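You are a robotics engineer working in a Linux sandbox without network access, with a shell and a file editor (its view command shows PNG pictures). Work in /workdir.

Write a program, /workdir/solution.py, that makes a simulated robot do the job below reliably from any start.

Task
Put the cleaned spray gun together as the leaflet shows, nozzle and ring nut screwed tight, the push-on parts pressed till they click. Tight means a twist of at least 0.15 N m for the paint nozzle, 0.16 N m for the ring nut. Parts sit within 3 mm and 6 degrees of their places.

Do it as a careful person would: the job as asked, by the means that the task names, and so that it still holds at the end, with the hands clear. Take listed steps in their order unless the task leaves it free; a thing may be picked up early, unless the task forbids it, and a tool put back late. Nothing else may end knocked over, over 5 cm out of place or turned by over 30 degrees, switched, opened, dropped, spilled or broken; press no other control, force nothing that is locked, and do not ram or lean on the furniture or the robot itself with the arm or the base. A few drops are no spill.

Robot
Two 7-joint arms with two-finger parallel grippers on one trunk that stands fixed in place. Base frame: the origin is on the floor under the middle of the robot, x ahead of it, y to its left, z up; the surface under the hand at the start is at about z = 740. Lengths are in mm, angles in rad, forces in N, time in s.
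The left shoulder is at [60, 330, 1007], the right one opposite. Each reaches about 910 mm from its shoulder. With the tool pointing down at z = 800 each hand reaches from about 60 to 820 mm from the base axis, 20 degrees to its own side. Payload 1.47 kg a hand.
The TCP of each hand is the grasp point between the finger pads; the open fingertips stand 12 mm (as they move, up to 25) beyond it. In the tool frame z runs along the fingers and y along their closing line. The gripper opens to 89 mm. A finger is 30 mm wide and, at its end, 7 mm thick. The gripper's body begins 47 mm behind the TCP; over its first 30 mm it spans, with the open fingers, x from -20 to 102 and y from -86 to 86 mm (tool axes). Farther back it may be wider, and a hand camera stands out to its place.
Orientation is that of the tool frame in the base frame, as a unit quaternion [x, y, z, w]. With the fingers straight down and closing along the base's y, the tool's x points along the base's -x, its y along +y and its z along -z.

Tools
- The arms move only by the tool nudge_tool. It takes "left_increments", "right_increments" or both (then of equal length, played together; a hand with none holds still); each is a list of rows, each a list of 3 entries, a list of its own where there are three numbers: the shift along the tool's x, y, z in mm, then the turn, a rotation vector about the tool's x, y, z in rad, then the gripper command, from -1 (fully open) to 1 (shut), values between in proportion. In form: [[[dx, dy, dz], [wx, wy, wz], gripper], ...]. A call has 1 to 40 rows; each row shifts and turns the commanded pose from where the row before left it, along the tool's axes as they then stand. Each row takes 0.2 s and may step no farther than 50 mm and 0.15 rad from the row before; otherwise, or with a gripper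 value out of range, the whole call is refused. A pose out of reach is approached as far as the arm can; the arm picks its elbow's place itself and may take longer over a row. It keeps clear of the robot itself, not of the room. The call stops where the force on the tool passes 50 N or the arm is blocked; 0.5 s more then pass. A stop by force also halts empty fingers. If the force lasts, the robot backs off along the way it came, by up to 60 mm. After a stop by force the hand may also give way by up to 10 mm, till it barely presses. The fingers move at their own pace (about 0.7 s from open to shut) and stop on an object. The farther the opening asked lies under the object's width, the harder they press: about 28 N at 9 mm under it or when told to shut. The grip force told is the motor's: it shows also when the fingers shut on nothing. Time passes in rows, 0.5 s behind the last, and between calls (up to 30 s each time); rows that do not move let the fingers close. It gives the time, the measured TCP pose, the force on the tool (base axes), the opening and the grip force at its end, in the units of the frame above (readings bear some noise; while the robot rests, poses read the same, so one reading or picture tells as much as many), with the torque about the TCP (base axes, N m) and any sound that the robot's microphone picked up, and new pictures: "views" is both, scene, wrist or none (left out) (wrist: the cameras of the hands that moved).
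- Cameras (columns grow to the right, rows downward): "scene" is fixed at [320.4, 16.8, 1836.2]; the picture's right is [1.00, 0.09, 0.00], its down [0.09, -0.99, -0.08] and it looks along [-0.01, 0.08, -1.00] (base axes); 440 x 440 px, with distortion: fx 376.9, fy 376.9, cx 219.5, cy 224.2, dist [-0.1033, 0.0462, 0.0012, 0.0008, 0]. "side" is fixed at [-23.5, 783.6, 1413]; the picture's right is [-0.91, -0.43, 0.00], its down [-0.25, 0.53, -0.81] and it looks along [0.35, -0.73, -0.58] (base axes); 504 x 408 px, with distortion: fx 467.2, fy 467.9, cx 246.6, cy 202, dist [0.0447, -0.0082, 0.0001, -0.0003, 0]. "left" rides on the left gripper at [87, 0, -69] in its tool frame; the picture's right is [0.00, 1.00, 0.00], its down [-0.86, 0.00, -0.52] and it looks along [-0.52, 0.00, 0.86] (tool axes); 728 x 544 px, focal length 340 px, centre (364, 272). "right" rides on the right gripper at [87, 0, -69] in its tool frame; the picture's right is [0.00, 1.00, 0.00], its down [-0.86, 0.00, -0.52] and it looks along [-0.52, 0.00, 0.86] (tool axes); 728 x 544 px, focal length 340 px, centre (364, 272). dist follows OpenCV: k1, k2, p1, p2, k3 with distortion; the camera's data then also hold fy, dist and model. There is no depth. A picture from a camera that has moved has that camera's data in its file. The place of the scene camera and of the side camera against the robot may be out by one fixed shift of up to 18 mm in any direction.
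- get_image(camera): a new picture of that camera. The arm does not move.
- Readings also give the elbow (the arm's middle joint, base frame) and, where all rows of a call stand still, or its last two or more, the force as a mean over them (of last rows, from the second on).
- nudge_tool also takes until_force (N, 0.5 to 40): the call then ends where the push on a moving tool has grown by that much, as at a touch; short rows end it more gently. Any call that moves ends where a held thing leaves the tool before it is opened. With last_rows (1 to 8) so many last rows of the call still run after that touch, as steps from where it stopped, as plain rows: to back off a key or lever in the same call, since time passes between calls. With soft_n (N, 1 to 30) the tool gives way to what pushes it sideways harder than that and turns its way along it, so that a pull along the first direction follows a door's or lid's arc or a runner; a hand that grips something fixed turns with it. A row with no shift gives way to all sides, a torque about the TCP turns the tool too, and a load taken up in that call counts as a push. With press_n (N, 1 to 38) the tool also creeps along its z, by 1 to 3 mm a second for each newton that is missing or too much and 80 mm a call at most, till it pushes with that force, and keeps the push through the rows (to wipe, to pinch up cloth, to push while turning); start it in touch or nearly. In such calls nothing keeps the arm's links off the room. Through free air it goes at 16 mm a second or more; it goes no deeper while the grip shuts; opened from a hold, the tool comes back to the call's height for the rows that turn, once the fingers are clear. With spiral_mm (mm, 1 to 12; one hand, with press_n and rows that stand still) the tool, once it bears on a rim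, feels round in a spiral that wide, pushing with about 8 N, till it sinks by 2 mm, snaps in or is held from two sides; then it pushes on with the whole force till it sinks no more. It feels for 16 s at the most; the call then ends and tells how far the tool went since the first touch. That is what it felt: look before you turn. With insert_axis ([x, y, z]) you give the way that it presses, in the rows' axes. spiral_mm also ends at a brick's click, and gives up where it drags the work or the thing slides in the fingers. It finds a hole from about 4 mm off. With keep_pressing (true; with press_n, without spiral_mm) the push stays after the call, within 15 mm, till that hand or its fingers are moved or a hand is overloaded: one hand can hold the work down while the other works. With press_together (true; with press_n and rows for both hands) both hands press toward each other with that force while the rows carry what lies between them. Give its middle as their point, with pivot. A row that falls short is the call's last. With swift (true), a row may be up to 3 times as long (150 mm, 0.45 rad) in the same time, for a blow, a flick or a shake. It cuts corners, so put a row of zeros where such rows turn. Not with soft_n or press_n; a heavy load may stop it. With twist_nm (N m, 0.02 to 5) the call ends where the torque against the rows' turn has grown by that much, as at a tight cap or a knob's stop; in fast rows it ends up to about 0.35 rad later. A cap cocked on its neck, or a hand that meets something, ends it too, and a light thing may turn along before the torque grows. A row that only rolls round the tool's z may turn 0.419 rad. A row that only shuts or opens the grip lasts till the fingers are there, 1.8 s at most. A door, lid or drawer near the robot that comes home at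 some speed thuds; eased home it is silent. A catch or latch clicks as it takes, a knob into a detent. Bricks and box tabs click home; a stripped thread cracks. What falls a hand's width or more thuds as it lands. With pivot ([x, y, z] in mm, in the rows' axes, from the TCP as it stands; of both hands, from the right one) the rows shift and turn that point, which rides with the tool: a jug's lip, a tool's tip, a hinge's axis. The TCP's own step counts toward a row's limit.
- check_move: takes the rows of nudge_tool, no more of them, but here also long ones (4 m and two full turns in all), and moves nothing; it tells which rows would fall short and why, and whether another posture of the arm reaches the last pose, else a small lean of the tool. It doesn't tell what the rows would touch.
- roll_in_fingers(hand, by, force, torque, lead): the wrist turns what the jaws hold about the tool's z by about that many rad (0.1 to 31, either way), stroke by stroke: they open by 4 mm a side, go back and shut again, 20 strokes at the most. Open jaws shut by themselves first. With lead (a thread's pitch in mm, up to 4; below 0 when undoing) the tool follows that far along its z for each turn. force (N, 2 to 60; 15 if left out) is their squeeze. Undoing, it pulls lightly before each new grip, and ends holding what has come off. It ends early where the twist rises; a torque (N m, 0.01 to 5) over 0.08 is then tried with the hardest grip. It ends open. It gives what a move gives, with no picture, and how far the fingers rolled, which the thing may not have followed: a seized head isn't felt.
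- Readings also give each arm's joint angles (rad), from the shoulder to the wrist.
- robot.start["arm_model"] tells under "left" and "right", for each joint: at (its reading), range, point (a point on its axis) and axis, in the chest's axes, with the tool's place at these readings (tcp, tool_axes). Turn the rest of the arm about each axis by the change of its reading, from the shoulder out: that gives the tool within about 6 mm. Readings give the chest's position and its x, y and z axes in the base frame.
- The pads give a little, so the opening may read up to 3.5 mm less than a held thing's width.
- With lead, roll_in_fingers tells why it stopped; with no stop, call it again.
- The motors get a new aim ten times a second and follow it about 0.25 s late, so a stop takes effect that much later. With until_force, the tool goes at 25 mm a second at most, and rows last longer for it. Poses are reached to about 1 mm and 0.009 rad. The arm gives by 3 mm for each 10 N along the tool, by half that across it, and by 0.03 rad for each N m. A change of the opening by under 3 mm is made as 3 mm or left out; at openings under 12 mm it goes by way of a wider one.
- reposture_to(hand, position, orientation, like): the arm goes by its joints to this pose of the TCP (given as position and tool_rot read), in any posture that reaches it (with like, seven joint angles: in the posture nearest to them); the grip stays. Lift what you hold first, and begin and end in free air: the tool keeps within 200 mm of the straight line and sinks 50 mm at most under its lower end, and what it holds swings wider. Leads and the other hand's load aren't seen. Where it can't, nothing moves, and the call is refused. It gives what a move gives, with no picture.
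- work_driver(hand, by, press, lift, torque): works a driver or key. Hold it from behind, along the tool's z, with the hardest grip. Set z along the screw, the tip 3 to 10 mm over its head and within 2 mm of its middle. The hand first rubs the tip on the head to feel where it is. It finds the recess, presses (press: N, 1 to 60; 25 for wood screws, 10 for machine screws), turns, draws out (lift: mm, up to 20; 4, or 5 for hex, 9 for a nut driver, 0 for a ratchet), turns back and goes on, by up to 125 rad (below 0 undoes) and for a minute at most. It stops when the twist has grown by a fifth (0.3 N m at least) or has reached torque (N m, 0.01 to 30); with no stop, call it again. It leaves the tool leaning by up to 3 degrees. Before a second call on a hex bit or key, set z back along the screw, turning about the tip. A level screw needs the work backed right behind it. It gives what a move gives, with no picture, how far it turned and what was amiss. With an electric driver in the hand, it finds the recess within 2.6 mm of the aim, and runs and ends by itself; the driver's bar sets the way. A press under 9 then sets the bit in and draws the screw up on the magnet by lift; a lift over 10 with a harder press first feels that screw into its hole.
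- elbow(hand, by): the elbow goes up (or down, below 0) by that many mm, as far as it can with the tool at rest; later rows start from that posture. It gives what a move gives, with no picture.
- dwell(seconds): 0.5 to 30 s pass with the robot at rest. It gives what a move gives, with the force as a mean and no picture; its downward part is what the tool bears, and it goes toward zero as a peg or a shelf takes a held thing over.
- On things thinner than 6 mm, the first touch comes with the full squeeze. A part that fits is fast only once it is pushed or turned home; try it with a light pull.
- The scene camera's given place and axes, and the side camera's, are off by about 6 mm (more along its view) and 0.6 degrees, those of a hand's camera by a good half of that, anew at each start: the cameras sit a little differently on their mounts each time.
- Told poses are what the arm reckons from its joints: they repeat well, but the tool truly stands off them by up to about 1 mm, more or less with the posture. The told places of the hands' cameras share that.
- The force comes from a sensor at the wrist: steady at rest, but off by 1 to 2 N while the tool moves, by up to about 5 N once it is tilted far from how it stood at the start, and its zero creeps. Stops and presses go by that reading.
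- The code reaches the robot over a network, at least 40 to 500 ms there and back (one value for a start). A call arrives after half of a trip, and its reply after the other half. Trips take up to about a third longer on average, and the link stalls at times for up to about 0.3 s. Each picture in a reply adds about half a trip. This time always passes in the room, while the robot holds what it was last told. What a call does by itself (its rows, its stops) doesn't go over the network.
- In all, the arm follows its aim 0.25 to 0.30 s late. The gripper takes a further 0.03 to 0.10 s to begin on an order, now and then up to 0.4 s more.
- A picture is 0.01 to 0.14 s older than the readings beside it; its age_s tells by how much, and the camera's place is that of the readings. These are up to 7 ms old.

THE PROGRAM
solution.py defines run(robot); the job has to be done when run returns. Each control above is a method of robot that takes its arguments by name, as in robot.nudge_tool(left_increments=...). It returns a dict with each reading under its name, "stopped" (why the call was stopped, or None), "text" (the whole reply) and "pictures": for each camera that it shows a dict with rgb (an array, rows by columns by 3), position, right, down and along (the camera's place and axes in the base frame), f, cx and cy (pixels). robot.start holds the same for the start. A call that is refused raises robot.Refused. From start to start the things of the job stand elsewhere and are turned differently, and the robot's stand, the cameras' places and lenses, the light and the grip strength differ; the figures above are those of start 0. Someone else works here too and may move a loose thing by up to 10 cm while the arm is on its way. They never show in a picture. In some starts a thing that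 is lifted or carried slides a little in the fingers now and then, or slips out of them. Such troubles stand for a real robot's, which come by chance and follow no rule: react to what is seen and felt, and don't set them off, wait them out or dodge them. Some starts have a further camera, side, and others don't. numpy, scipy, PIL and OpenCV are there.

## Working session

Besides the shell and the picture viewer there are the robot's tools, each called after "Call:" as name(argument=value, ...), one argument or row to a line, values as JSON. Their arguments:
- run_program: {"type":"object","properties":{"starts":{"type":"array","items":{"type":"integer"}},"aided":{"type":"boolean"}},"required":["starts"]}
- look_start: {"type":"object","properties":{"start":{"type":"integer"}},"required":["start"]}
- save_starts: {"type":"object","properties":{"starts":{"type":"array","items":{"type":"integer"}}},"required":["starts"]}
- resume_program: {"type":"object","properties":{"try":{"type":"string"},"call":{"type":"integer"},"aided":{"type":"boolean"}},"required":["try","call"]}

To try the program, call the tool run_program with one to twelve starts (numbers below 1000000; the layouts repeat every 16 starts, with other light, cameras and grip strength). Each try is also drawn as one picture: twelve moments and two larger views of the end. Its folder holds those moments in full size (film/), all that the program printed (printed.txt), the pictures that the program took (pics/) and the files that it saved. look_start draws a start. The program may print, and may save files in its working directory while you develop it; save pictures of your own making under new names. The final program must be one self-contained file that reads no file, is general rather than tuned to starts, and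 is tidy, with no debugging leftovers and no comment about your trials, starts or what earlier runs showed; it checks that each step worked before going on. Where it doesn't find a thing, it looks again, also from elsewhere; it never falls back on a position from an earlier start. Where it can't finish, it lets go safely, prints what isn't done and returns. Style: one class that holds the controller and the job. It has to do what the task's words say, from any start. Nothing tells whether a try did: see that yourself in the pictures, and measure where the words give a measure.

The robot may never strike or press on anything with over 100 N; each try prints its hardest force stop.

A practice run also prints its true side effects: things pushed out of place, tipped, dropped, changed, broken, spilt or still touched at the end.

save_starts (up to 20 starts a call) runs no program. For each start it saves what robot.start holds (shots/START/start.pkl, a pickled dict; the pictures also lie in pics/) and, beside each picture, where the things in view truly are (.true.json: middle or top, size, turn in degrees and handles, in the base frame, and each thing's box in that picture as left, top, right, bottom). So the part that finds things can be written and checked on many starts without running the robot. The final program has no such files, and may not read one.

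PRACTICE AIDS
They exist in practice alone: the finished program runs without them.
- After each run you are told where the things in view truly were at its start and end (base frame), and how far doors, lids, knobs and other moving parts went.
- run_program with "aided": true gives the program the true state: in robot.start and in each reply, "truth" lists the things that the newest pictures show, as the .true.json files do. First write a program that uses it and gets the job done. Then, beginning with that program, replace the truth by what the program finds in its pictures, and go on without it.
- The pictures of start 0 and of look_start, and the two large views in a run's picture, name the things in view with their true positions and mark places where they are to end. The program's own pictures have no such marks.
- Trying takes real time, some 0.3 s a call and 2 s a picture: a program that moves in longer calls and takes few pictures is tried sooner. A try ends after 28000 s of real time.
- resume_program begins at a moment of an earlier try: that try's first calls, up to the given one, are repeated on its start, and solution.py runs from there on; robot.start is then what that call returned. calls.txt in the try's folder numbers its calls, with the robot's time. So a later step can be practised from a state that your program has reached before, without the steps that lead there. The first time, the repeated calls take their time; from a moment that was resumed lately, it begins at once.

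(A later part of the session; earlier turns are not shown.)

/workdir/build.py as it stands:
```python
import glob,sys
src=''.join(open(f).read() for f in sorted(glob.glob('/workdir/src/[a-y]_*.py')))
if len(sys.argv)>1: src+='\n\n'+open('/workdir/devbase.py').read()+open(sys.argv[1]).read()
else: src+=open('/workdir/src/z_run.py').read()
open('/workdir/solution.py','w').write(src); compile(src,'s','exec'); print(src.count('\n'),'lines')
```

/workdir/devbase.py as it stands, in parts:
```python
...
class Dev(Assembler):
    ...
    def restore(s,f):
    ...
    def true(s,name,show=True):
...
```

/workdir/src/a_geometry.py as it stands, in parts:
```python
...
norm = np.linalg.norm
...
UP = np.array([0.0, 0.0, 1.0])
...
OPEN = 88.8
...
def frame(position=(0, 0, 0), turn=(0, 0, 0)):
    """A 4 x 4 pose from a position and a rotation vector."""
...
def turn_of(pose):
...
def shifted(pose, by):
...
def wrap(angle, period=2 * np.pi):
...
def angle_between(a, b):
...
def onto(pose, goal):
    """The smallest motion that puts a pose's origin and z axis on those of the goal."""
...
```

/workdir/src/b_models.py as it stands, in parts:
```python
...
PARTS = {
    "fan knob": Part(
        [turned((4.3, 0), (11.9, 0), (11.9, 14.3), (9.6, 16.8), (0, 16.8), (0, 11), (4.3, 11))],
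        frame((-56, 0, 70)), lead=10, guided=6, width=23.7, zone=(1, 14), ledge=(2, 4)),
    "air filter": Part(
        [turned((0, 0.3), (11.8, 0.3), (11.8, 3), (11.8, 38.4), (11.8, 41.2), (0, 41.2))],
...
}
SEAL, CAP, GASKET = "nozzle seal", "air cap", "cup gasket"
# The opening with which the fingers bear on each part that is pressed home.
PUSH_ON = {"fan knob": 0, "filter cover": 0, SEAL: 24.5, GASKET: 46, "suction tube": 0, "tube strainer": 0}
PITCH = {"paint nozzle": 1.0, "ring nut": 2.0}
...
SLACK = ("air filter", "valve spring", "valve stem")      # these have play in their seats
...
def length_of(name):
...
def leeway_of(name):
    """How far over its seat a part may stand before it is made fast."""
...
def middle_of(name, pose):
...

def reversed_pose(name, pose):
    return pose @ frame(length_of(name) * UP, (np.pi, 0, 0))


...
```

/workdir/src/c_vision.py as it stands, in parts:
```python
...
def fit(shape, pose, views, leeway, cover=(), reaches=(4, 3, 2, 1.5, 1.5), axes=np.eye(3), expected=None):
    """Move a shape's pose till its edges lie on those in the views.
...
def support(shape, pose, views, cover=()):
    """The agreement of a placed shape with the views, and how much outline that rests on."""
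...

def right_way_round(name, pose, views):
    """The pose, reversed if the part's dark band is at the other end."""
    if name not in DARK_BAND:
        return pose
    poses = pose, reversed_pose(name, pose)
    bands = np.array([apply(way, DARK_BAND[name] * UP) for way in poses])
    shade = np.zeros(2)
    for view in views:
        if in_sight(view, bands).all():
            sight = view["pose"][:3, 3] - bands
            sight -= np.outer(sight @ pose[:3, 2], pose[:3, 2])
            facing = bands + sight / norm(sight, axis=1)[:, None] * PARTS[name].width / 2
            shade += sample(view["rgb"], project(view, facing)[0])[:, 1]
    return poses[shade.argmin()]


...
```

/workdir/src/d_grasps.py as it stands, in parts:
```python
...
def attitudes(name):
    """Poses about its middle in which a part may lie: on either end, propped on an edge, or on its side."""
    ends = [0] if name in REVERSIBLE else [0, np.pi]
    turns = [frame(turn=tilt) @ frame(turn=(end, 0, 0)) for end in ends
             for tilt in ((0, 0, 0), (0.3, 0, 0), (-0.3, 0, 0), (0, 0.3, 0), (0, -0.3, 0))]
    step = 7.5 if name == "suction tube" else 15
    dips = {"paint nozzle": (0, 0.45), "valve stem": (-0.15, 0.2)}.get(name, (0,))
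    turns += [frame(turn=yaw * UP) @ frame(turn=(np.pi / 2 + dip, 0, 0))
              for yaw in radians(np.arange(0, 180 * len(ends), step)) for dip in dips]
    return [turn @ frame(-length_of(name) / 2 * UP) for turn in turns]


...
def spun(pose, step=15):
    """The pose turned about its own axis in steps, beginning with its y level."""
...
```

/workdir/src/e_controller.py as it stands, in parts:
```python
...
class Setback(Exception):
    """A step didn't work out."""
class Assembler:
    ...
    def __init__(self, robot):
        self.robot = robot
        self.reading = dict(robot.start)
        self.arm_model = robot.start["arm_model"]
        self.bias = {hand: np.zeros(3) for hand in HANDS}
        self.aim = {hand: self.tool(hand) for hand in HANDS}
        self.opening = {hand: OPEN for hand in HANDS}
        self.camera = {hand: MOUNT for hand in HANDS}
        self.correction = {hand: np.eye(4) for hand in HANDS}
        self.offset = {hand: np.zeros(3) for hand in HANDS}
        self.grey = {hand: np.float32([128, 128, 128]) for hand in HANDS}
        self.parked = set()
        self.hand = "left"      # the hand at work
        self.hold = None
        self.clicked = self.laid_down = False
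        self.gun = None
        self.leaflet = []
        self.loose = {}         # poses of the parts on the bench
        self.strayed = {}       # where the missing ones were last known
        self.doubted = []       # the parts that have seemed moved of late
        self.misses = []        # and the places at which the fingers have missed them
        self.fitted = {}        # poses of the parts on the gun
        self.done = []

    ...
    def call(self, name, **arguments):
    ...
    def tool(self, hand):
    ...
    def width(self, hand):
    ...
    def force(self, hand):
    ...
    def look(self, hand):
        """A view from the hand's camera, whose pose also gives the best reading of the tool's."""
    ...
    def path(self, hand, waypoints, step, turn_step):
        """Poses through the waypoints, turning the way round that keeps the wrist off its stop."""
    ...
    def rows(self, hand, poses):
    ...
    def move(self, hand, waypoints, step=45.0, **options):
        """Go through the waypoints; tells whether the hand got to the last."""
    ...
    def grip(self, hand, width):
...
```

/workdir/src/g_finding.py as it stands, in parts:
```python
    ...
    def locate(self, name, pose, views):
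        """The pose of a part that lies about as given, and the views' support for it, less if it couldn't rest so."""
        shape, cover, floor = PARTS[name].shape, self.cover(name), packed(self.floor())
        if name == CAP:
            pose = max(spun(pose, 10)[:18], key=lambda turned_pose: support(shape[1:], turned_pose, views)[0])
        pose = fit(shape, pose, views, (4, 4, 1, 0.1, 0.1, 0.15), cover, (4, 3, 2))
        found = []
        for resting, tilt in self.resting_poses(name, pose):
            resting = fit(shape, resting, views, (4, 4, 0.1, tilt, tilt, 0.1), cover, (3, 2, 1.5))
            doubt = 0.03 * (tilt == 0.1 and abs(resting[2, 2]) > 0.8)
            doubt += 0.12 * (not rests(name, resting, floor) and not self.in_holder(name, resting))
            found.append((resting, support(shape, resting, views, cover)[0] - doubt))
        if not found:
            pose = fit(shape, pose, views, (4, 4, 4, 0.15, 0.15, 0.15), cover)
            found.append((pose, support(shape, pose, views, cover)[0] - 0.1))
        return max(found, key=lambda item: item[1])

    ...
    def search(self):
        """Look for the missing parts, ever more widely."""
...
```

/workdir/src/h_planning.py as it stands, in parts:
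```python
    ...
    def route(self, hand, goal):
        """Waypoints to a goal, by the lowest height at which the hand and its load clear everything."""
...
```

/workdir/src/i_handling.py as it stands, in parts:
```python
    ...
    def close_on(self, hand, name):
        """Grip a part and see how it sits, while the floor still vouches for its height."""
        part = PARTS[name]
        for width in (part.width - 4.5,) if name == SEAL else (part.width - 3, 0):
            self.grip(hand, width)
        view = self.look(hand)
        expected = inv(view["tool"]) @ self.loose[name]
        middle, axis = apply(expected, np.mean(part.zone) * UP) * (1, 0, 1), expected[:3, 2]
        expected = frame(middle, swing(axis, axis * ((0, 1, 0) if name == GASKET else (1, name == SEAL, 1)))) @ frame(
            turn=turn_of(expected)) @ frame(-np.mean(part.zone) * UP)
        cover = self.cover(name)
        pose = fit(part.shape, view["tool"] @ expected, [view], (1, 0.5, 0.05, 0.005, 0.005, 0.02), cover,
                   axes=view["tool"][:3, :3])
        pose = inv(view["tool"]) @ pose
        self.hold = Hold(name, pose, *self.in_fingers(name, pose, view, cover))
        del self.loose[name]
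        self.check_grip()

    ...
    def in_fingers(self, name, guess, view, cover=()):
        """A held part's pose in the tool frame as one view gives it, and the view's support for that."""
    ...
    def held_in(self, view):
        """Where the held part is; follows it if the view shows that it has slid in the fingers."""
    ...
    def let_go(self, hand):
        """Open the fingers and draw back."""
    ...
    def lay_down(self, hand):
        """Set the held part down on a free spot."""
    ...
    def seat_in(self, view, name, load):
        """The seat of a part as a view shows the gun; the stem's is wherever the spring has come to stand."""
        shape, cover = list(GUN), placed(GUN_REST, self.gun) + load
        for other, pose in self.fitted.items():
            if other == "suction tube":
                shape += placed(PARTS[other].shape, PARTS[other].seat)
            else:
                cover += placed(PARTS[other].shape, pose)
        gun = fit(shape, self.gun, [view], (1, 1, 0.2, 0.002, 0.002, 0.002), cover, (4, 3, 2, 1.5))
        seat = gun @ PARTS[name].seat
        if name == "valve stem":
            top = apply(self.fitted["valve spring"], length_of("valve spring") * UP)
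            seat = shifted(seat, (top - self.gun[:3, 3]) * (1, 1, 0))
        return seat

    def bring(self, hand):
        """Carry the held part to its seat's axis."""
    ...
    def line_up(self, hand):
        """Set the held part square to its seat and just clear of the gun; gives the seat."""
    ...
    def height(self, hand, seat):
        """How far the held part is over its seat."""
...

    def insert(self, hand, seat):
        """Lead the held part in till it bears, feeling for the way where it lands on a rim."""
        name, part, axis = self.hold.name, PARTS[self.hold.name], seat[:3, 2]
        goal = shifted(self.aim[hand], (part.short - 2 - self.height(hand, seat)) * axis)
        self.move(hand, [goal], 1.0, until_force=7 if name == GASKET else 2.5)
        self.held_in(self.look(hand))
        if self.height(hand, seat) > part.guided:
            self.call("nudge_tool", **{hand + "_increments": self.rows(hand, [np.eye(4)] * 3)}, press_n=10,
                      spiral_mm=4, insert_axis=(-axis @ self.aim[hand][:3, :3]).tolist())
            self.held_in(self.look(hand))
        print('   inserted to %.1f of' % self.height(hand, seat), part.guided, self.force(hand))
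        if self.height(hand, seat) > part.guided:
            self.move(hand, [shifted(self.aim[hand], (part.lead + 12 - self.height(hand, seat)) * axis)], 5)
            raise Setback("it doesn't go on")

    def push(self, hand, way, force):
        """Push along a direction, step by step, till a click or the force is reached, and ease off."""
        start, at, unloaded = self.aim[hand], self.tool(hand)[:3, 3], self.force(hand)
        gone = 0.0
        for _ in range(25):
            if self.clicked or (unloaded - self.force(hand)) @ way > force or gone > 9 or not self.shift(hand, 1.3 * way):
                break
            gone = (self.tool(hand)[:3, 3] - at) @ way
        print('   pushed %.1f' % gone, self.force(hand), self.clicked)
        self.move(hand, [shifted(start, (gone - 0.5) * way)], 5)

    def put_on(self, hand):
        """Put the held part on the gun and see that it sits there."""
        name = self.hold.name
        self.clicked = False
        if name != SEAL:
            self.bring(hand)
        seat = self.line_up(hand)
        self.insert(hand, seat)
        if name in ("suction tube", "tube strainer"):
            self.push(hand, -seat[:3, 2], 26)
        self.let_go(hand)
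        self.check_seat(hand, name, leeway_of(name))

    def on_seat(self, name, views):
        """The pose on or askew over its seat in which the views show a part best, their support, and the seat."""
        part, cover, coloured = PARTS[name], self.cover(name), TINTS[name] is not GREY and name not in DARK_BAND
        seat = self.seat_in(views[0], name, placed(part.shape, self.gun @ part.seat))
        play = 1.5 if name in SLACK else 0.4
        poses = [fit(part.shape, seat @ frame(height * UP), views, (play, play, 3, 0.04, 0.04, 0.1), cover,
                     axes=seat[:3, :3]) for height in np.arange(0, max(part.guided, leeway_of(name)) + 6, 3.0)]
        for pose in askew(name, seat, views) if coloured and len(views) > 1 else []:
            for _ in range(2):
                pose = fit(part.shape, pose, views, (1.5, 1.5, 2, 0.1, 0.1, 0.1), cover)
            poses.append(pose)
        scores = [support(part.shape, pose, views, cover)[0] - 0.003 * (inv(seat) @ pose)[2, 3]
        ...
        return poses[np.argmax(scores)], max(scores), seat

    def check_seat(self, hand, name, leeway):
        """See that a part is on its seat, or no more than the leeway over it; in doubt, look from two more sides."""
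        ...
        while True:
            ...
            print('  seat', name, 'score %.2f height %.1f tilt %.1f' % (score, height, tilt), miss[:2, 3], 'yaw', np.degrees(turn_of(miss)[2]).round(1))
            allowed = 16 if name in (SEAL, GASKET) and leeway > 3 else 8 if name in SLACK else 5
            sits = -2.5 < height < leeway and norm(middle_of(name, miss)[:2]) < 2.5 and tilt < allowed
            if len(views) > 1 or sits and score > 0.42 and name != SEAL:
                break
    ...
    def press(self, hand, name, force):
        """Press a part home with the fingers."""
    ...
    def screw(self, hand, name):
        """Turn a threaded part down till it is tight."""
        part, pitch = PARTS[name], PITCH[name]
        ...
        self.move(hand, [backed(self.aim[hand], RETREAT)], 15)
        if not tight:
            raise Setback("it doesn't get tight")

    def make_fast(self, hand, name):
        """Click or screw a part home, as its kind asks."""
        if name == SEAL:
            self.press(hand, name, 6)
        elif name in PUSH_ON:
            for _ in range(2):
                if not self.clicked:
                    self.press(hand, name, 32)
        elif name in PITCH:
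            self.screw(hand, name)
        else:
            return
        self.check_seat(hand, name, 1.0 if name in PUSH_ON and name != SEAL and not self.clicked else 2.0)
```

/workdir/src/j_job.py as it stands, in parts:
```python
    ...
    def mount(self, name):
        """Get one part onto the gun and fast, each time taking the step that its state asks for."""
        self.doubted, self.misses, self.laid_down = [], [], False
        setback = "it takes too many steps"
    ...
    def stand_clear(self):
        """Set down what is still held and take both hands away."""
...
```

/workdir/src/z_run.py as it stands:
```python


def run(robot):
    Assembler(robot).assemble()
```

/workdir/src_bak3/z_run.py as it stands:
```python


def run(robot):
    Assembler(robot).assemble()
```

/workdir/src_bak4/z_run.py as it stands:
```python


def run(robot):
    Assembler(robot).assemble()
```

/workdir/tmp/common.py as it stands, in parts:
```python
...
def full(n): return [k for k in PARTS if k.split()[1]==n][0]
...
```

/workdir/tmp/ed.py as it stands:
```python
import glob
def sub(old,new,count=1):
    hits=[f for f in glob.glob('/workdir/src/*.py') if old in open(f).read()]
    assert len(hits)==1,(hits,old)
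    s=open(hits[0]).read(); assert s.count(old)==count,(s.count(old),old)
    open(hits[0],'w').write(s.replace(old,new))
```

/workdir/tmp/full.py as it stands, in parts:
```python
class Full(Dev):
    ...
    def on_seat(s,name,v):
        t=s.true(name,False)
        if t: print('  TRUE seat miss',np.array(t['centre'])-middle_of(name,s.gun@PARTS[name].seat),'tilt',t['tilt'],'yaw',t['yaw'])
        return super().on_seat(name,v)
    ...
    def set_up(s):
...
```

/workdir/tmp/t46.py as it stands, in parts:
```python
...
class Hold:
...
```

```bash
cd /workdir/tmp; cat > e9.py <<'E'
from ed import sub
s=open('/workdir/src/i_handling.py').read()
a=s.index('    def insert(');b=s.index('    def push(')
s=s[:a]+'''    def insert(self, hand, seat):
        """Lead the held part in till it bears, feeling for the way where it lands on a rim; tells whether it is in."""
        name, part, axis = self.hold.name, PARTS[self.hold.name], seat[:3, 2]
        goal = shifted(self.aim[hand], (part.short - 2 - self.height(hand, seat)) * axis)
        self.move(hand, [goal], 1.0, until_force=3 if name == SEAL else 7)
        self.held_in(self.look(hand))
        if self.height(hand, seat) > part.guided:
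            self.call("nudge_tool", **{hand + "_increments": self.rows(hand, [np.eye(4)] * 3)}, press_n=10,
                      spiral_mm=4, insert_axis=(-axis @ self.aim[hand][:3, :3]).tolist())
            pose = self.held_in(self.look(hand))
            if name == TUBE:
                self.move(hand, [onto(pose, frame(pose[:3, 3], turn_of(seat))) @ self.aim[hand]], 2)
        print('   inserted to %.1f of' % self.height(hand, seat), part.guided, self.force(hand))
        return self.height(hand, seat) <= part.guided

'''+s[b:]
a=s.index('    def put_on(');b=s.index('    def on_seat(')
s=s[:a]+'''    def put_on(self, hand):
        """Put the held part on the gun and see that it sits there; after three balks it is gripped afresh."""
        name = self.hold.name
        if self.balks >= 3:
            return self.lay_down(hand)
        self.balks += 1
        if name != SEAL:
            self.bring(hand)
        seat = self.line_up(hand)
        went_on = self.insert(hand, seat)
        if went_on and name in (TUBE, STRAINER):
            self.push(hand, -seat[:3, 2], 26)
            went_on = self.clicked or self.balks > 1
        if not went_on and not self.clicked:
            self.move(hand, [shifted(self.aim[hand], (PARTS[name].lead + 12 - self.height(hand, seat)) * seat[:3, 2])], 5)
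            raise Setback("it doesn't go on")
        self.let_go(hand)
        self.check_seat(hand, name, leeway_of(name))

'''+s[b:]
a=s.index('    def make_fast(')
s=s[:a]+'''    def make_fast(self, hand, name):
        """Click or screw a part home, as its kind asks; one that won't is taken off again."""
        fast = True
        if name == SEAL:
            self.press(hand, name, 6)
        elif name in PUSH_ON:
            for _ in range(2):
                if not self.clicked:
                    self.press(hand, name, 32)
            fast = self.clicked
        elif name in PITCH:
            fast = self.screw(hand, name)
        else:
            return
        self.check_seat(hand, name, 2.0 if fast else leeway_of(name))
        if not fast:
            self.loose[name] = self.fitted.pop(name)
            raise Setback("it doesn't get fast")
'''
open('/workdir/src/i_handling.py','w').write(s)
sub('''        """Turn a threaded part down till it is tight."""''','''        """Turn a threaded part down; tells whether it got tight."""''')
sub('''        if not tight:
            raise Setback("it doesn't get tight")
''','''        return tight
''')
sub('''        self.hold = Hold(name, pose, *self.in_fingers(name, pose, view, cover))
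''','''        self.hold, self.balks = Hold(name, pose, *self.in_fingers(name, pose, view, cover)), 0
''')
sub('''        self.clicked = self.laid_down = False
''','''        self.balks = 0          # how often the part has been offered to the gun in this hold
        self.clicked = self.laid_down = False
''')
sub('''self.doubted, self.misses, self.laid_down = [], [], False''','''self.doubted, self.misses, self.laid_down, self.clicked = [], [], False, False''')
sub('''SEAL, CAP, GASKET = "nozzle seal", "air cap", "cup gasket"''','''SEAL, CAP, GASKET, TUBE, STRAINER = "nozzle seal", "air cap", "cup gasket", "suction tube", "tube strainer"''')
sub('''if other == "suction tube":''','''if other == TUBE:''')
sub('''step = 7.5 if name == "suction tube" else 15''','''step = 7.5 if name == TUBE else 15''')
E
python3 e9.py; cd ..; grep -h 'roll_in' runs/04[3-6]*/log.txt | sed 's/[0-9.]\+/N/g' | cut -c1-220 | sort | uniq -c; grep -h 'roll_in' runs/046_start4[12]/log.txt | cut -c1-200
```

```text
     41    >> roll_in_fingers fingers rolled: N | strokes: N
     41    >> roll_in_fingers fingers rolled: N | strokes: N | stopped: the twist at the wrist rose to the torque asked for
   >> roll_in_fingers fingers rolled: 13.998 | strokes: 6
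   >> roll_in_fingers fingers rolled: 5.096 | strokes: 5 | stopped: the twist at the wrist rose to the torque asked for
   >> roll_in_fingers fingers rolled: 13.998 | strokes: 6
   >> roll_in_fingers fingers rolled: 4.154 | strokes: 4 | stopped: the twist at the wrist rose to the torque asked for
   >> roll_in_fingers fingers rolled: 13.998 | strokes: 6
   >> roll_in_fingers fingers rolled: 5.253 | strokes: 4 | stopped: the twist at the wrist rose to the torque asked for
   >> roll_in_fingers fingers rolled: 13.998 | strokes: 6
   >> roll_in_fingers fingers rolled: 4.398 | strokes: 4 | stopped: the twist at the wrist rose to the torque asked for
```

```bash
cd /workdir/tmp; python3 - <<'E'
from ed import sub
sub('''        """Click or screw a part home, as its kind asks; one that won't is taken off again."""
        fast = True
        if name == SEAL:''','''        """Click or screw a part home, as its kind asks; one that won't click is taken off again."""
        if name == SEAL:''')
sub('''            fast = self.clicked
        elif name in PITCH:
            fast = self.screw(hand, name)
        else:
            return
        self.check_seat(hand, name, 2.0 if fast else leeway_of(name))
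        if not fast:
            self.loose[name] = self.fitted.pop(name)
            raise Setback("it doesn't get fast")
''','''            if not self.clicked:
                self.check_seat(hand, name, leeway_of(name))
                self.loose[name] = self.fitted.pop(name)
                raise Setback("it doesn't click")
        elif name in PITCH:
            self.screw(hand, name)
        else:
            return
        self.check_seat(hand, name, 2.0)
''')
sub('''        """Turn a threaded part down; tells whether it got tight."""''','''        """Turn a threaded part down till it is tight."""''')
sub('''        return tight
''','''        if not tight:
            raise Setback("it doesn't get tight")
''')
sub('''        self.hold = Hold(SEAL, held, held, 0.0)
''','''        self.hold, self.balks = Hold(SEAL, held, held, 0.0), 0
''')
E
cd ..; grep -h -B1 '  seat air cap' runs/04[3-6]*/log.txt | grep -v '^--' | paste - - | sed 's/TRUE seat miss//; s/seat air cap//' | tr -s ' ' | cut -c1-130 | head -24
```

```text
 [-0.49 -1.45 -0.42] tilt 0 yaw 89.0	 score 0.43 height 1.0 tilt 0.3 [-0.12 0.57] yaw -1.2
 [-1.41 -1.05 0.49] tilt 0 yaw 90.0	 score 0.46 height -0.6 tilt 0.8 [-0.39 -0.49] yaw 0.8
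 [-0.54 1.31 -0.57] tilt 0 yaw -90.0	 score 0.58 height -0.6 tilt 1.6 [ 0.34 -0.36] yaw -0.6
 [ 2.11 -0.39 -0.05] tilt 0 yaw -89.0	 score 0.52 height -0.7 tilt 1.0 [-0.28 -0.41] yaw 0.1
 [-0.36 -1.03 -0.08] tilt 0 yaw 90.0	 score 0.44 height -0.6 tilt 1.3 [-0.13 -0.49] yaw 0.3
 [ 1.12 -1.45 -0.35] tilt 0 yaw -89.0	 score 0.52 height -0.6 tilt 0.9 [-0.72 -0.02] yaw 0.7
 [ 1.31 -0.01 0.11] tilt 0 yaw 90.0	 score 0.55 height -0.0 tilt 0.6 [ 0.54 -0.46] yaw -0.0
 [-1.51 0.76 -0.79] tilt 0 yaw -90.0	 score 0.52 height 0.0 tilt 0.4 [-0.39 -0.31] yaw 0.1
 [-0.54 0.96 0.01] tilt 0 yaw -90.0	 score 0.43 height 0.2 tilt 0.6 [-0.15 0.34] yaw -0.2
 [ 1.81 -0.23 -0.38] tilt 0 yaw 90.0	 score 0.49 height 0.1 tilt 0.3 [-0.43 -0.41] yaw -0.8
 [ 2.21 -0.26 -0.63] tilt 0 yaw 90.0	 score 0.47 height -0.3 tilt 0.2 [-0.11 -0.5 ] yaw 1.2
 [ 0.43 -1.73 -0.33] tilt 0 yaw -89.0	 score 0.53 height -1.1 tilt 1.7 [-0.22 -0.39] yaw 0.8
 [-0.95 -1.04 -0.59] tilt 0 yaw -90.0	 score 0.51 height -0.3 tilt 0.3 [-0.18 -0.27] yaw -0.0
 [0.79 1.53 0.17] tilt 0 yaw 88.0	 score 0.54 height -0.2 tilt 0.6 [ 0.08 -0.26] yaw -1.7
 [ 2.06 -0.95 0.08] tilt 0 yaw -88.0	 score 0.42 height 0.5 tilt 1.1 [ 0.43 -0.47] yaw 0.7
 [ 2.06 -0.95 0.08] tilt 0 yaw -88.0	 score 0.47 height -0.0 tilt 0.3 [ 0.55 -0.46] yaw 0.7
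 [ 1.29 -0.31 -0.82] tilt 0 yaw 90.0	 score 0.47 height 0.5 tilt 0.3 [-0.05 0.1 ] yaw -0.7
 [ 2.22 -2.44 -0.87] tilt 0 yaw 89.0	 score 0.44 height 0.6 tilt 0.4 [-0.09 -0.25] yaw -0.4
 [-0.7 -0.81 -1.26] tilt 0 yaw 90.0	 score 0.43 height 0.3 tilt 0.3 [ 0.28 -0.15] yaw -0.0
 [ 2.55 0.28 -0.16] tilt 0 yaw 90.0	 score 0.41 height -0.3 tilt 0.7 [-0.53 -0.41] yaw -0.2
 [ 2.55 0.28 -0.16] tilt 0 yaw 90.0	 score 0.43 height -0.2 tilt 0.7 [-0.54 -0.55] yaw -0.1
 [-0.58 1.22 0.13] tilt 0 yaw 92.0	 score 0.42 height 0.3 tilt 0.4 [-0.04 -0.3 ] yaw 0.5
 [-0.58 1.22 0.13] tilt 0 yaw 92.0	 score 0.44 height -0.3 tilt 0.4 [ 0.25 -0.19] yaw 0.3
```

```bash
cd /workdir/tmp; python3 - <<'E'
from ed import sub
sub('''            pose = max(spun(pose, 10)[:18], key=lambda turned_pose: support(shape[1:], turned_pose, views)[0])
''','''            pose = horns_found(pose, views)
''')
sub('''def right_way_round(''','''def horns_found(pose, views):
    """The air cap's pose, turned about its axis to where the views show its horns."""
    return max(spun(pose, 10)[:18], key=lambda turned_pose: support(PARTS[CAP].shape[1:], turned_pose, views)[0])


def right_way_round(''')
sub('''        poses = [fit(part.shape, seat @ frame(height * UP), views, (play, play, 3, 0.04, 0.04, 0.1), cover,
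                     axes=seat[:3, :3]) for height in np.arange(0, max(part.guided, leeway_of(name)) + 6, 3.0)]
''','''        starts = [seat @ frame(height * UP) for height in np.arange(0, max(part.guided, leeway_of(name)) + 6, 3.0)]
        starts += [horns_found(seat, views)] if name == CAP else []
        poses = [fit(part.shape, start, views, (play, play, 3, 0.04, 0.04, 0.1), cover, axes=seat[:3, :3])
                 for start in starts]
''')
sub('''            allowed = 16 if name in (SEAL, GASKET) and leeway > 3 else 8 if name in SLACK else 5
            sits = -2.5 < height < leeway and norm(middle_of(name, miss)[:2]) < 2.5 and tilt < allowed
''','''            sits = is_seated(name, miss, leeway)
''')
sub('''def reversed_pose(''','''def is_seated(name, pose, leeway):
    """Whether a pose in the frame of the seat is on it, or no more than the leeway over it."""
    x, y, height = middle_of(name, pose) - length_of(name) / 2 * UP
    tilt = np.degrees(angle_between(pose[:3, 2], UP))
    yaw = np.degrees(wrap(np.arctan2(pose[1, 0], pose[0, 0]), np.pi))
    allowed = 16 if name in (SEAL, GASKET) and leeway > 3 else 8 if name in SLACK else 5
    return -2.5 < height < leeway and np.hypot(x, y) < 2.5 and tilt < allowed and (name != CAP or abs(yaw) < 4.5)


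def reversed_pose(''')
E
cat > drop.py <<'E'
exec(open('/workdir/tmp/full.py').read().split('def run(')[0])
class Drop(Full):
    """dev only: lets each listed part fall once while it is carried"""
    pending=False
    def mount(s,name):
        s.pending=name.split()[1] in DROPS
        s.rng=np.random.default_rng(abs(int(s.gun[0,3]*1000))+len(s.done)+SEED)
        super().mount(name)
    def travel(s,h,goal):
        if s.pending and s.hold and sys._getframe(1).f_code.co_name in('bring','thread_seal'):
            s.pending=False; poses=s.path(h,s.route(h,goal),40,0.14)
            k=max(2,int(len(poses)*s.rng.uniform(0.25,0.8))); rows=s.rows(h,poses[:k+2]); old=s.opening[h]
            for r in rows[-2:]: r[2]=float(1-2*(s.width(h)+14)/OPEN)
            s.call('nudge_tool',**{h+'_increments':rows[-40:]}); s.aim[h]=s.tool(h); s.grip(h,0); s.look(h)
            print('  DROPPED at',s.tool(h)[:3,3]-s.gun[:3,3]); s.true(s.hold.name)
            raise Setback('(drop)')
        super().travel(h,goal)
CHAINS=[['fan knob'],['air filter','filter cover'],list(PARTS)[3:10],[GASKET],[TUBE,STRAINER]]
def run(robot):
    j=Drop(robot);bad=[]
    try:
        if RESUME: j.restore(RESUME[0]); j.reading=dict(robot.start); j.done=list(j.fitted)
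        else: j.set_up()
        for chain in CHAINS:
            for name in chain:
                if name in j.done: continue
                if RESUME and name.split()[1] in RESUME[1:]: raise StopIteration
                try: j.mount(name); j.done.append(name)
                except Setback as e:
                    print('FAILED',e); j.true(name); bad.append(str(e)); j.stand_clear(); j.strayed.pop(name,None); break
    except StopIteration: pass
    except Exception: traceback.print_exc(file=sys.stdout); bad.append('CRASH')
    print('END t=%.0f real=%.0f'%(j.reading['time'],time.time()-j.t0))
    sys.stdout=j.out; print('FAILED:',bad,'t=%.0f'%j.reading['time'])
RESUME=None;SEED=0
DROPS=[n.split()[1] for n in PARTS if n!=GASKET]
E
cd ..; python3 build.py tmp/drop.py
```

```text
1982 lines
```

Call:
run_program(
  starts=[50,51,52],
  aided=true,
)

```text
start 50: the program ran to its end; ended at 6825 s after 3743 calls; force stops 0; side effects: hg strainer on the floor; picture: runs/047_start50/film.png
truly, at the start (base frame, mm): valve spring middle [291.0, 503.0, 758.0], turned 127.0 degrees; valve stem middle [368.0, 521.0, 766.0], turned -156.0 degrees; nozzle seal middle [275.0, 440.0, 757.0], turned -90.0 degrees; air baffle middle [433.0, 331.0, 752.0], turned 30.0 degrees; air cap middle [228.0, 292.0, 765.0], turned -99.0 degrees; air filter middle [483.0, 227.0, 761.0], turned -6.0 degrees; paint nozzle middle [557.0, 232.0, 754.0], turned 166.0 degrees; ring nut middle [515.0, 141.0, 754.0], turned 62.0 degrees; filter cover middle [259.0, 116.0, 750.0], turned 126.0 degrees; fan knob middle [512.0, 25.0, 748.0], turned 36.0 degrees; cup gasket middle [473.0, -117.0, 775.0], turned -180.0 degrees; suction tube middle [364.0, -110.0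, 763.0], turned 0.0 degrees; tube strainer middle [281.0, -114.0, 764.0], turned 180.0 degrees; leaflet middle [711.0, 143.0, 873.0], turned -86.0 degrees; flow cup middle [460.0, 660.0, 781.0], turned -90.0 degrees; paint sieve middle [360.0, 660.0, 762.0], turned -90.0 degrees
truly, at the end (base frame, mm): valve spring middle [425.0, 161.0, 863.0], turned 75.0 degrees; valve stem middle [425.0, 161.0, 882.0], turned -94.0 degrees; nozzle seal middle [424.0, 160.0, 867.0], turned 24.0 degrees; air baffle middle [427.0, 196.0, 810.0], turned 14.0 degrees; air cap middle [228.0, 292.0, 765.0], turned -99.0 degrees; air filter middle [425.0, 220.0, 811.0], turned -79.0 degrees; paint nozzle middle [425.0, 160.0, 890.0], turned -171.0 degrees; ring nut middle [515.0, 141.0, 754.0], turned 62.0 degrees; filter cover middle [425.0, 220.0, 827.0], turned 113.0 degrees; fan knob middle [369.0, 160.0, 819.0], turned 36.0 degrees; cup gasket middle [425.0, 86.0, 840.0], turned -180.0 degrees; suction tube middle [425.0, 38.0, 840.0], turned 0.0 degrees; tube strainer middle [36.0, -962.0, 11.0], turned -70.0 degrees; flow cup middle [460.0, 660.0, 781.0], turned -90.0 degrees; paint sieve middle [360.0, 660.0, 762.0], turned -90.0 degrees; bubble level middle [280.0, 660.0, 759.0], turned -90.0 degrees
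FAILED: ["air baffle: it isn't to be found", "tube strainer: it isn't to be found"] t=6825

start 51: the program ran to its end; ended at 6192 s after 2931 calls; force stops 0; side effects: none; picture: runs/047_start51/film.png
truly, at the start (base frame, mm): valve spring middle [473.0, 211.0, 764.0], turned 81.0 degrees; valve stem middle [476.0, 99.0, 772.0], turned 140.0 degrees; nozzle seal middle [325.0, 240.0, 757.0], turned -90.0 degrees; air baffle middle [362.0, 13.0, 746.0], turned -118.0 degrees; air cap middle [646.0, 277.0, 761.0], turned 146.0 degrees; air filter middle [561.0, 201.0, 767.0], turned 96.0 degrees; paint nozzle middle [514.0, 323.0, 754.0], turned 43.0 degrees; ring nut middle [420.0, 152.0, 760.0], turned -85.0 degrees; filter cover middle [331.0, 357.0, 750.0], turned 12.0 degrees; fan knob middle [534.0, -13.0, 748.0], turned 62.0 degrees; cup gasket middle [523.0, -317.0, 775.0], turned 180.0 degrees; suction tube middle [414.0, -310.0, 763.0], turned 0.0 degrees; tube strainer middle [331.0, -314.0, 764.0], turned 180.0 degrees; flow cup middle [510.0, 460.0, 781.0], turned -90.0 degrees; leaflet middle [747.0, -39.0, 873.0], turned -84.0 degrees; paint sieve middle [410.0, 460.0, 762.0], turned -90.0 degrees
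truly, at the end (base frame, mm): valve spring middle [475.0, 24.0, 850.0], turned 72.0 degrees; valve stem middle [503.0, 132.0, 752.0], turned 174.0 degrees; nozzle seal middle [325.0, 240.0, 757.0], turned -90.0 degrees; air baffle middle [362.0, 13.0, 746.0], turned -118.0 degrees; air cap middle [646.0, 277.0, 761.0], turned 146.0 degrees; air filter middle [474.0, 20.0, 811.0], turned 67.0 degrees; paint nozzle middle [514.0, 323.0, 754.0], turned 43.0 degrees; ring nut middle [361.0, 116.0, 760.0], turned -84.0 degrees; filter cover middle [358.0, -120.0, 750.0], turned -115.0 degrees; fan knob middle [634.0, -16.0, 752.0], turned 7.0 degrees; cup gasket middle [475.0, -115.0, 840.0], turned 180.0 degrees; suction tube middle [475.0, -162.0, 840.0], turned 0.0 degrees; tube strainer middle [409.0, -108.0, 751.0], turned -152.0 degrees; bubble level middle [330.0, 460.0, 759.0], turned -90.0 degrees; paint sieve middle [410.0, 460.0, 762.0], turned -90.0 degrees; flow cup middle [510.0, 460.0, 781.0], turned -90.0 degrees
FAILED: ["fan knob: it doesn't lie as planned", "filter cover: it doesn't go on", "valve spring: it isn't to be found", "tube strainer: it isn't to be found"] t=6192

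start 52: the program ran to its end; ended at 2714 s after 1379 calls; force stops 0; side effects: none; picture: runs/047_start52/film.png
truly, at the start (base frame, mm): valve spring middle [595.0, 60.0, 758.0], turned -148.0 degrees; valve stem middle [485.0, 501.0, 766.0], turned -6.0 degrees; nozzle seal middle [375.0, 390.0, 757.0], turned -90.0 degrees; air baffle middle [595.0, 197.0, 746.0], turned 97.0 degrees; air cap middle [483.0, 345.0, 767.0], turned -69.0 degrees; air filter middle [552.0, 264.0, 767.0], turned -45.0 degrees; paint nozzle middle [628.0, 466.0, 754.0], turned 59.0 degrees; ring nut middle [412.0, 140.0, 754.0], turned -171.0 degrees; filter cover middle [611.0, 398.0, 756.0], turned -106.0 degrees; fan knob middle [344.0, 317.0, 754.0], turned 26.0 degrees; cup gasket middle [573.0, -167.0, 775.0], turned -180.0 degrees; suction tube middle [464.0, -160.0, 763.0], turned 0.0 degrees; tube strainer middle [381.0, -164.0, 764.0], turned 180.0 degrees; bubble level middle [380.0, 610.0, 759.0], turned -90.0 degrees; flow cup middle [560.0, 610.0, 781.0], turned -90.0 degrees; paint sieve middle [460.0, 610.0, 762.0], turned -90.0 degrees
truly, at the end (base frame, mm): valve spring middle [633.0, 75.0, 746.0], turned -80.0 degrees; valve stem middle [485.0, 501.0, 766.0], turned -6.0 degrees; nozzle seal middle [375.0, 390.0, 757.0], turned -90.0 degrees; air baffle middle [595.0, 197.0, 746.0], turned 97.0 degrees; air cap middle [483.0, 345.0, 767.0], turned -69.0 degrees; air filter middle [525.0, 170.0, 811.0], turned -113.0 degrees; paint nozzle middle [628.0, 466.0, 754.0], turned 59.0 degrees; ring nut middle [413.0, 133.0, 754.0], turned -171.0 degrees; filter cover middle [525.0, 170.0, 827.0], turned -177.0 degrees; fan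 knob middle [469.0, 110.0, 819.0], turned -20.0 degrees; cup gasket middle [525.0, 36.0, 840.0], turned -180.0 degrees; suction tube middle [634.0, -61.0, 745.0], turned -11.0 degrees; tube strainer middle [381.0, -164.0, 764.0], turned 180.0 degrees; bubble level middle [380.0, 610.0, 759.0], turned -90.0 degrees; paint sieve middle [460.0, 610.0, 762.0], turned -90.0 degrees; flow cup middle [560.0, 610.0, 781.0], turned -90.0 degrees
FAILED: ["valve spring: it isn't to be found", "suction tube: it doesn't lie as planned"] t=2714
```

```bash
cd /workdir; cat > tmp/t53.py <<'E'
import sys,glob,re,collections
for f in sorted(glob.glob(f'/workdir/runs/{sys.argv[1]}_start*/log.txt')):
    print(f.split('/')[-2]);cur=None;out=[]
    for l in open(f):
        if l.startswith('====='): cur=dict(n=l.split()[2],t=l.split()[3],sb=collections.Counter(),plans='',tr='',fail='');out.append(cur)
        elif cur is None: continue
        elif l.startswith('SETBACK') and '(drop)' not in l: cur['sb'][' '.join(l.split()[3:])[-14:]]+=1
        elif l.startswith('  plan'): cur['plans']+='D' if 'direct True' in l else 'i'
        elif l.startswith('TRUTH') and not cur['tr']: m=re.search(r'\[(.*?)\].*tilt (\S+)',l);cur['tr']='%s %s'%([round(float(x)) for x in m.group(1).split()],m.group(2))
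        elif l.startswith('FAILED'): cur['fail']='FAIL'
    for c in out:
        if c['sb'] or c['fail'] or len(c['plans'])>1: print('  ',c['n'],c['tr'],c['plans'],dict(c['sb']) or '',c['fail'])
E
python3 tmp/t53.py 047
```

```text
047_start50
   knob [90, -132, 7] 0 DD  
   filter [41, 79, 35] 0 DDD {'lie as planned': 1} 
   cover [-171, -47, 9] 0 DD  
   spring [-32, 86, 32] 0 DDD {'has been moved': 1} 
   stem [-78, 102, 6] 98 DiD  
   seal [-143, 168, 7] 0 D {'in the fingers': 1} 
   nozzle [84, 23, 10] 109 DiD  
   baffle [3, 37, 69] 87 D {'way to take it': 1, "'t to be found": 20} FAIL
   gasket  DD {' as it is held': 1} 
   tube [23, -232, 10] 90 DD  
   strainer [-388, -1121, -730] 90 D {"'t to be found": 22} FAIL
047_start51
   knob [160, 23, 11] 90 Diii {'way to take it': 9, 'has been moved': 2, 'lie as planned': 1} FAIL
   filter [83, 230, 26] 0 DD  
   cover [6, 167, 21] 160 DDDDDDD {'has been moved': 2, " doesn't go on": 9} FAIL
   spring [1, 63, 109] 0 DDDDDD {'has been moved': 2, 'in the fingers': 2, 'lie as planned': 1, "'t to be found": 15} FAIL
   gasket  DD {'has been moved': 1} 
   tube [-44, -171, 4] 90 DiD  
   strainer [-65, -69, 10] 90 DDiiD {' met something': 4, "'t to be found": 14} FAIL
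047_start52
   knob [-146, 71, 11] 90 DiD {'has been moved': 1} 
   filter [40, 155, 26] 0 DD  
   cover [61, 219, 15] 0 DD  
   spring [110, -35, 5] 90 DDDDDDDD {'way to take it': 5, 'has been moved': 2, "'t to be found": 4, 'lie as planned': 4, 'in the fingers': 1} FAIL
   tube [111, -171, 4] 90 DDDDD {'way to take it': 8, "'t to be found": 1, 'has been moved': 2, 'lie as planned': 2} FAIL
```

```bash
cd /workdir; ls; wc -l src/*; cat build.py; cat f g
```

```text
__pycache__
base.py
build.py
dev0.py
devbase.py
f
g
lg
lib.py
pics
runs
shots
solution.py
src
src_bak1
src_bak2
src_bak3
src_bak4
start0
tmp
  290 src/a_geometry.py
  192 src/b_models.py
  268 src/c_vision.py
   90 src/d_grasps.py
  158 src/e_controller.py
   36 src/f_bench.py
  191 src/g_finding.py
  182 src/h_planning.py
  398 src/i_handling.py
   93 src/j_job.py
    4 src/z_run.py
 1902 total
import glob,sys
src=''.join(open(f).read() for f in sorted(glob.glob('/workdir/src/[a-y]_*.py')))
if len(sys.argv)>1: src+='\n\n'+open('/workdir/devbase.py').read()+open(sys.argv[1]).read()
else: src+=open('/workdir/src/z_run.py').read()
open('/workdir/solution.py','w').write(src); compile(src,'s','exec'); print(src.count('\n'),'lines')
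#!/bin/bash
# f RUN START [width]
sed -e 's/stopped in row \([0-9]*\) ([a-z]* hand): the force on the tool changed by as much as was asked; the commanded pose now lies on the row.s line, as far along as the tool got/STOP\1/' runs/$1_start$2/log.txt | grep -v -e '^move .* True' -e '^look' -e '^grip' -e 'STOP[0-9]*$' -e "until_force': [0-9.]*} STOP" -e CHECKP -e track -e 'CMP held' -e 'heard: snap$' | awk '!(/watch/ && $NF>0.33)' | cut -c1-${3:-150}
#!/bin/bash
# g RUN START part : log of one part
./f $1 $2 ${4:-150} | awk -v p="$3" '/^=====/{on=($0 ~ p)} on'
```

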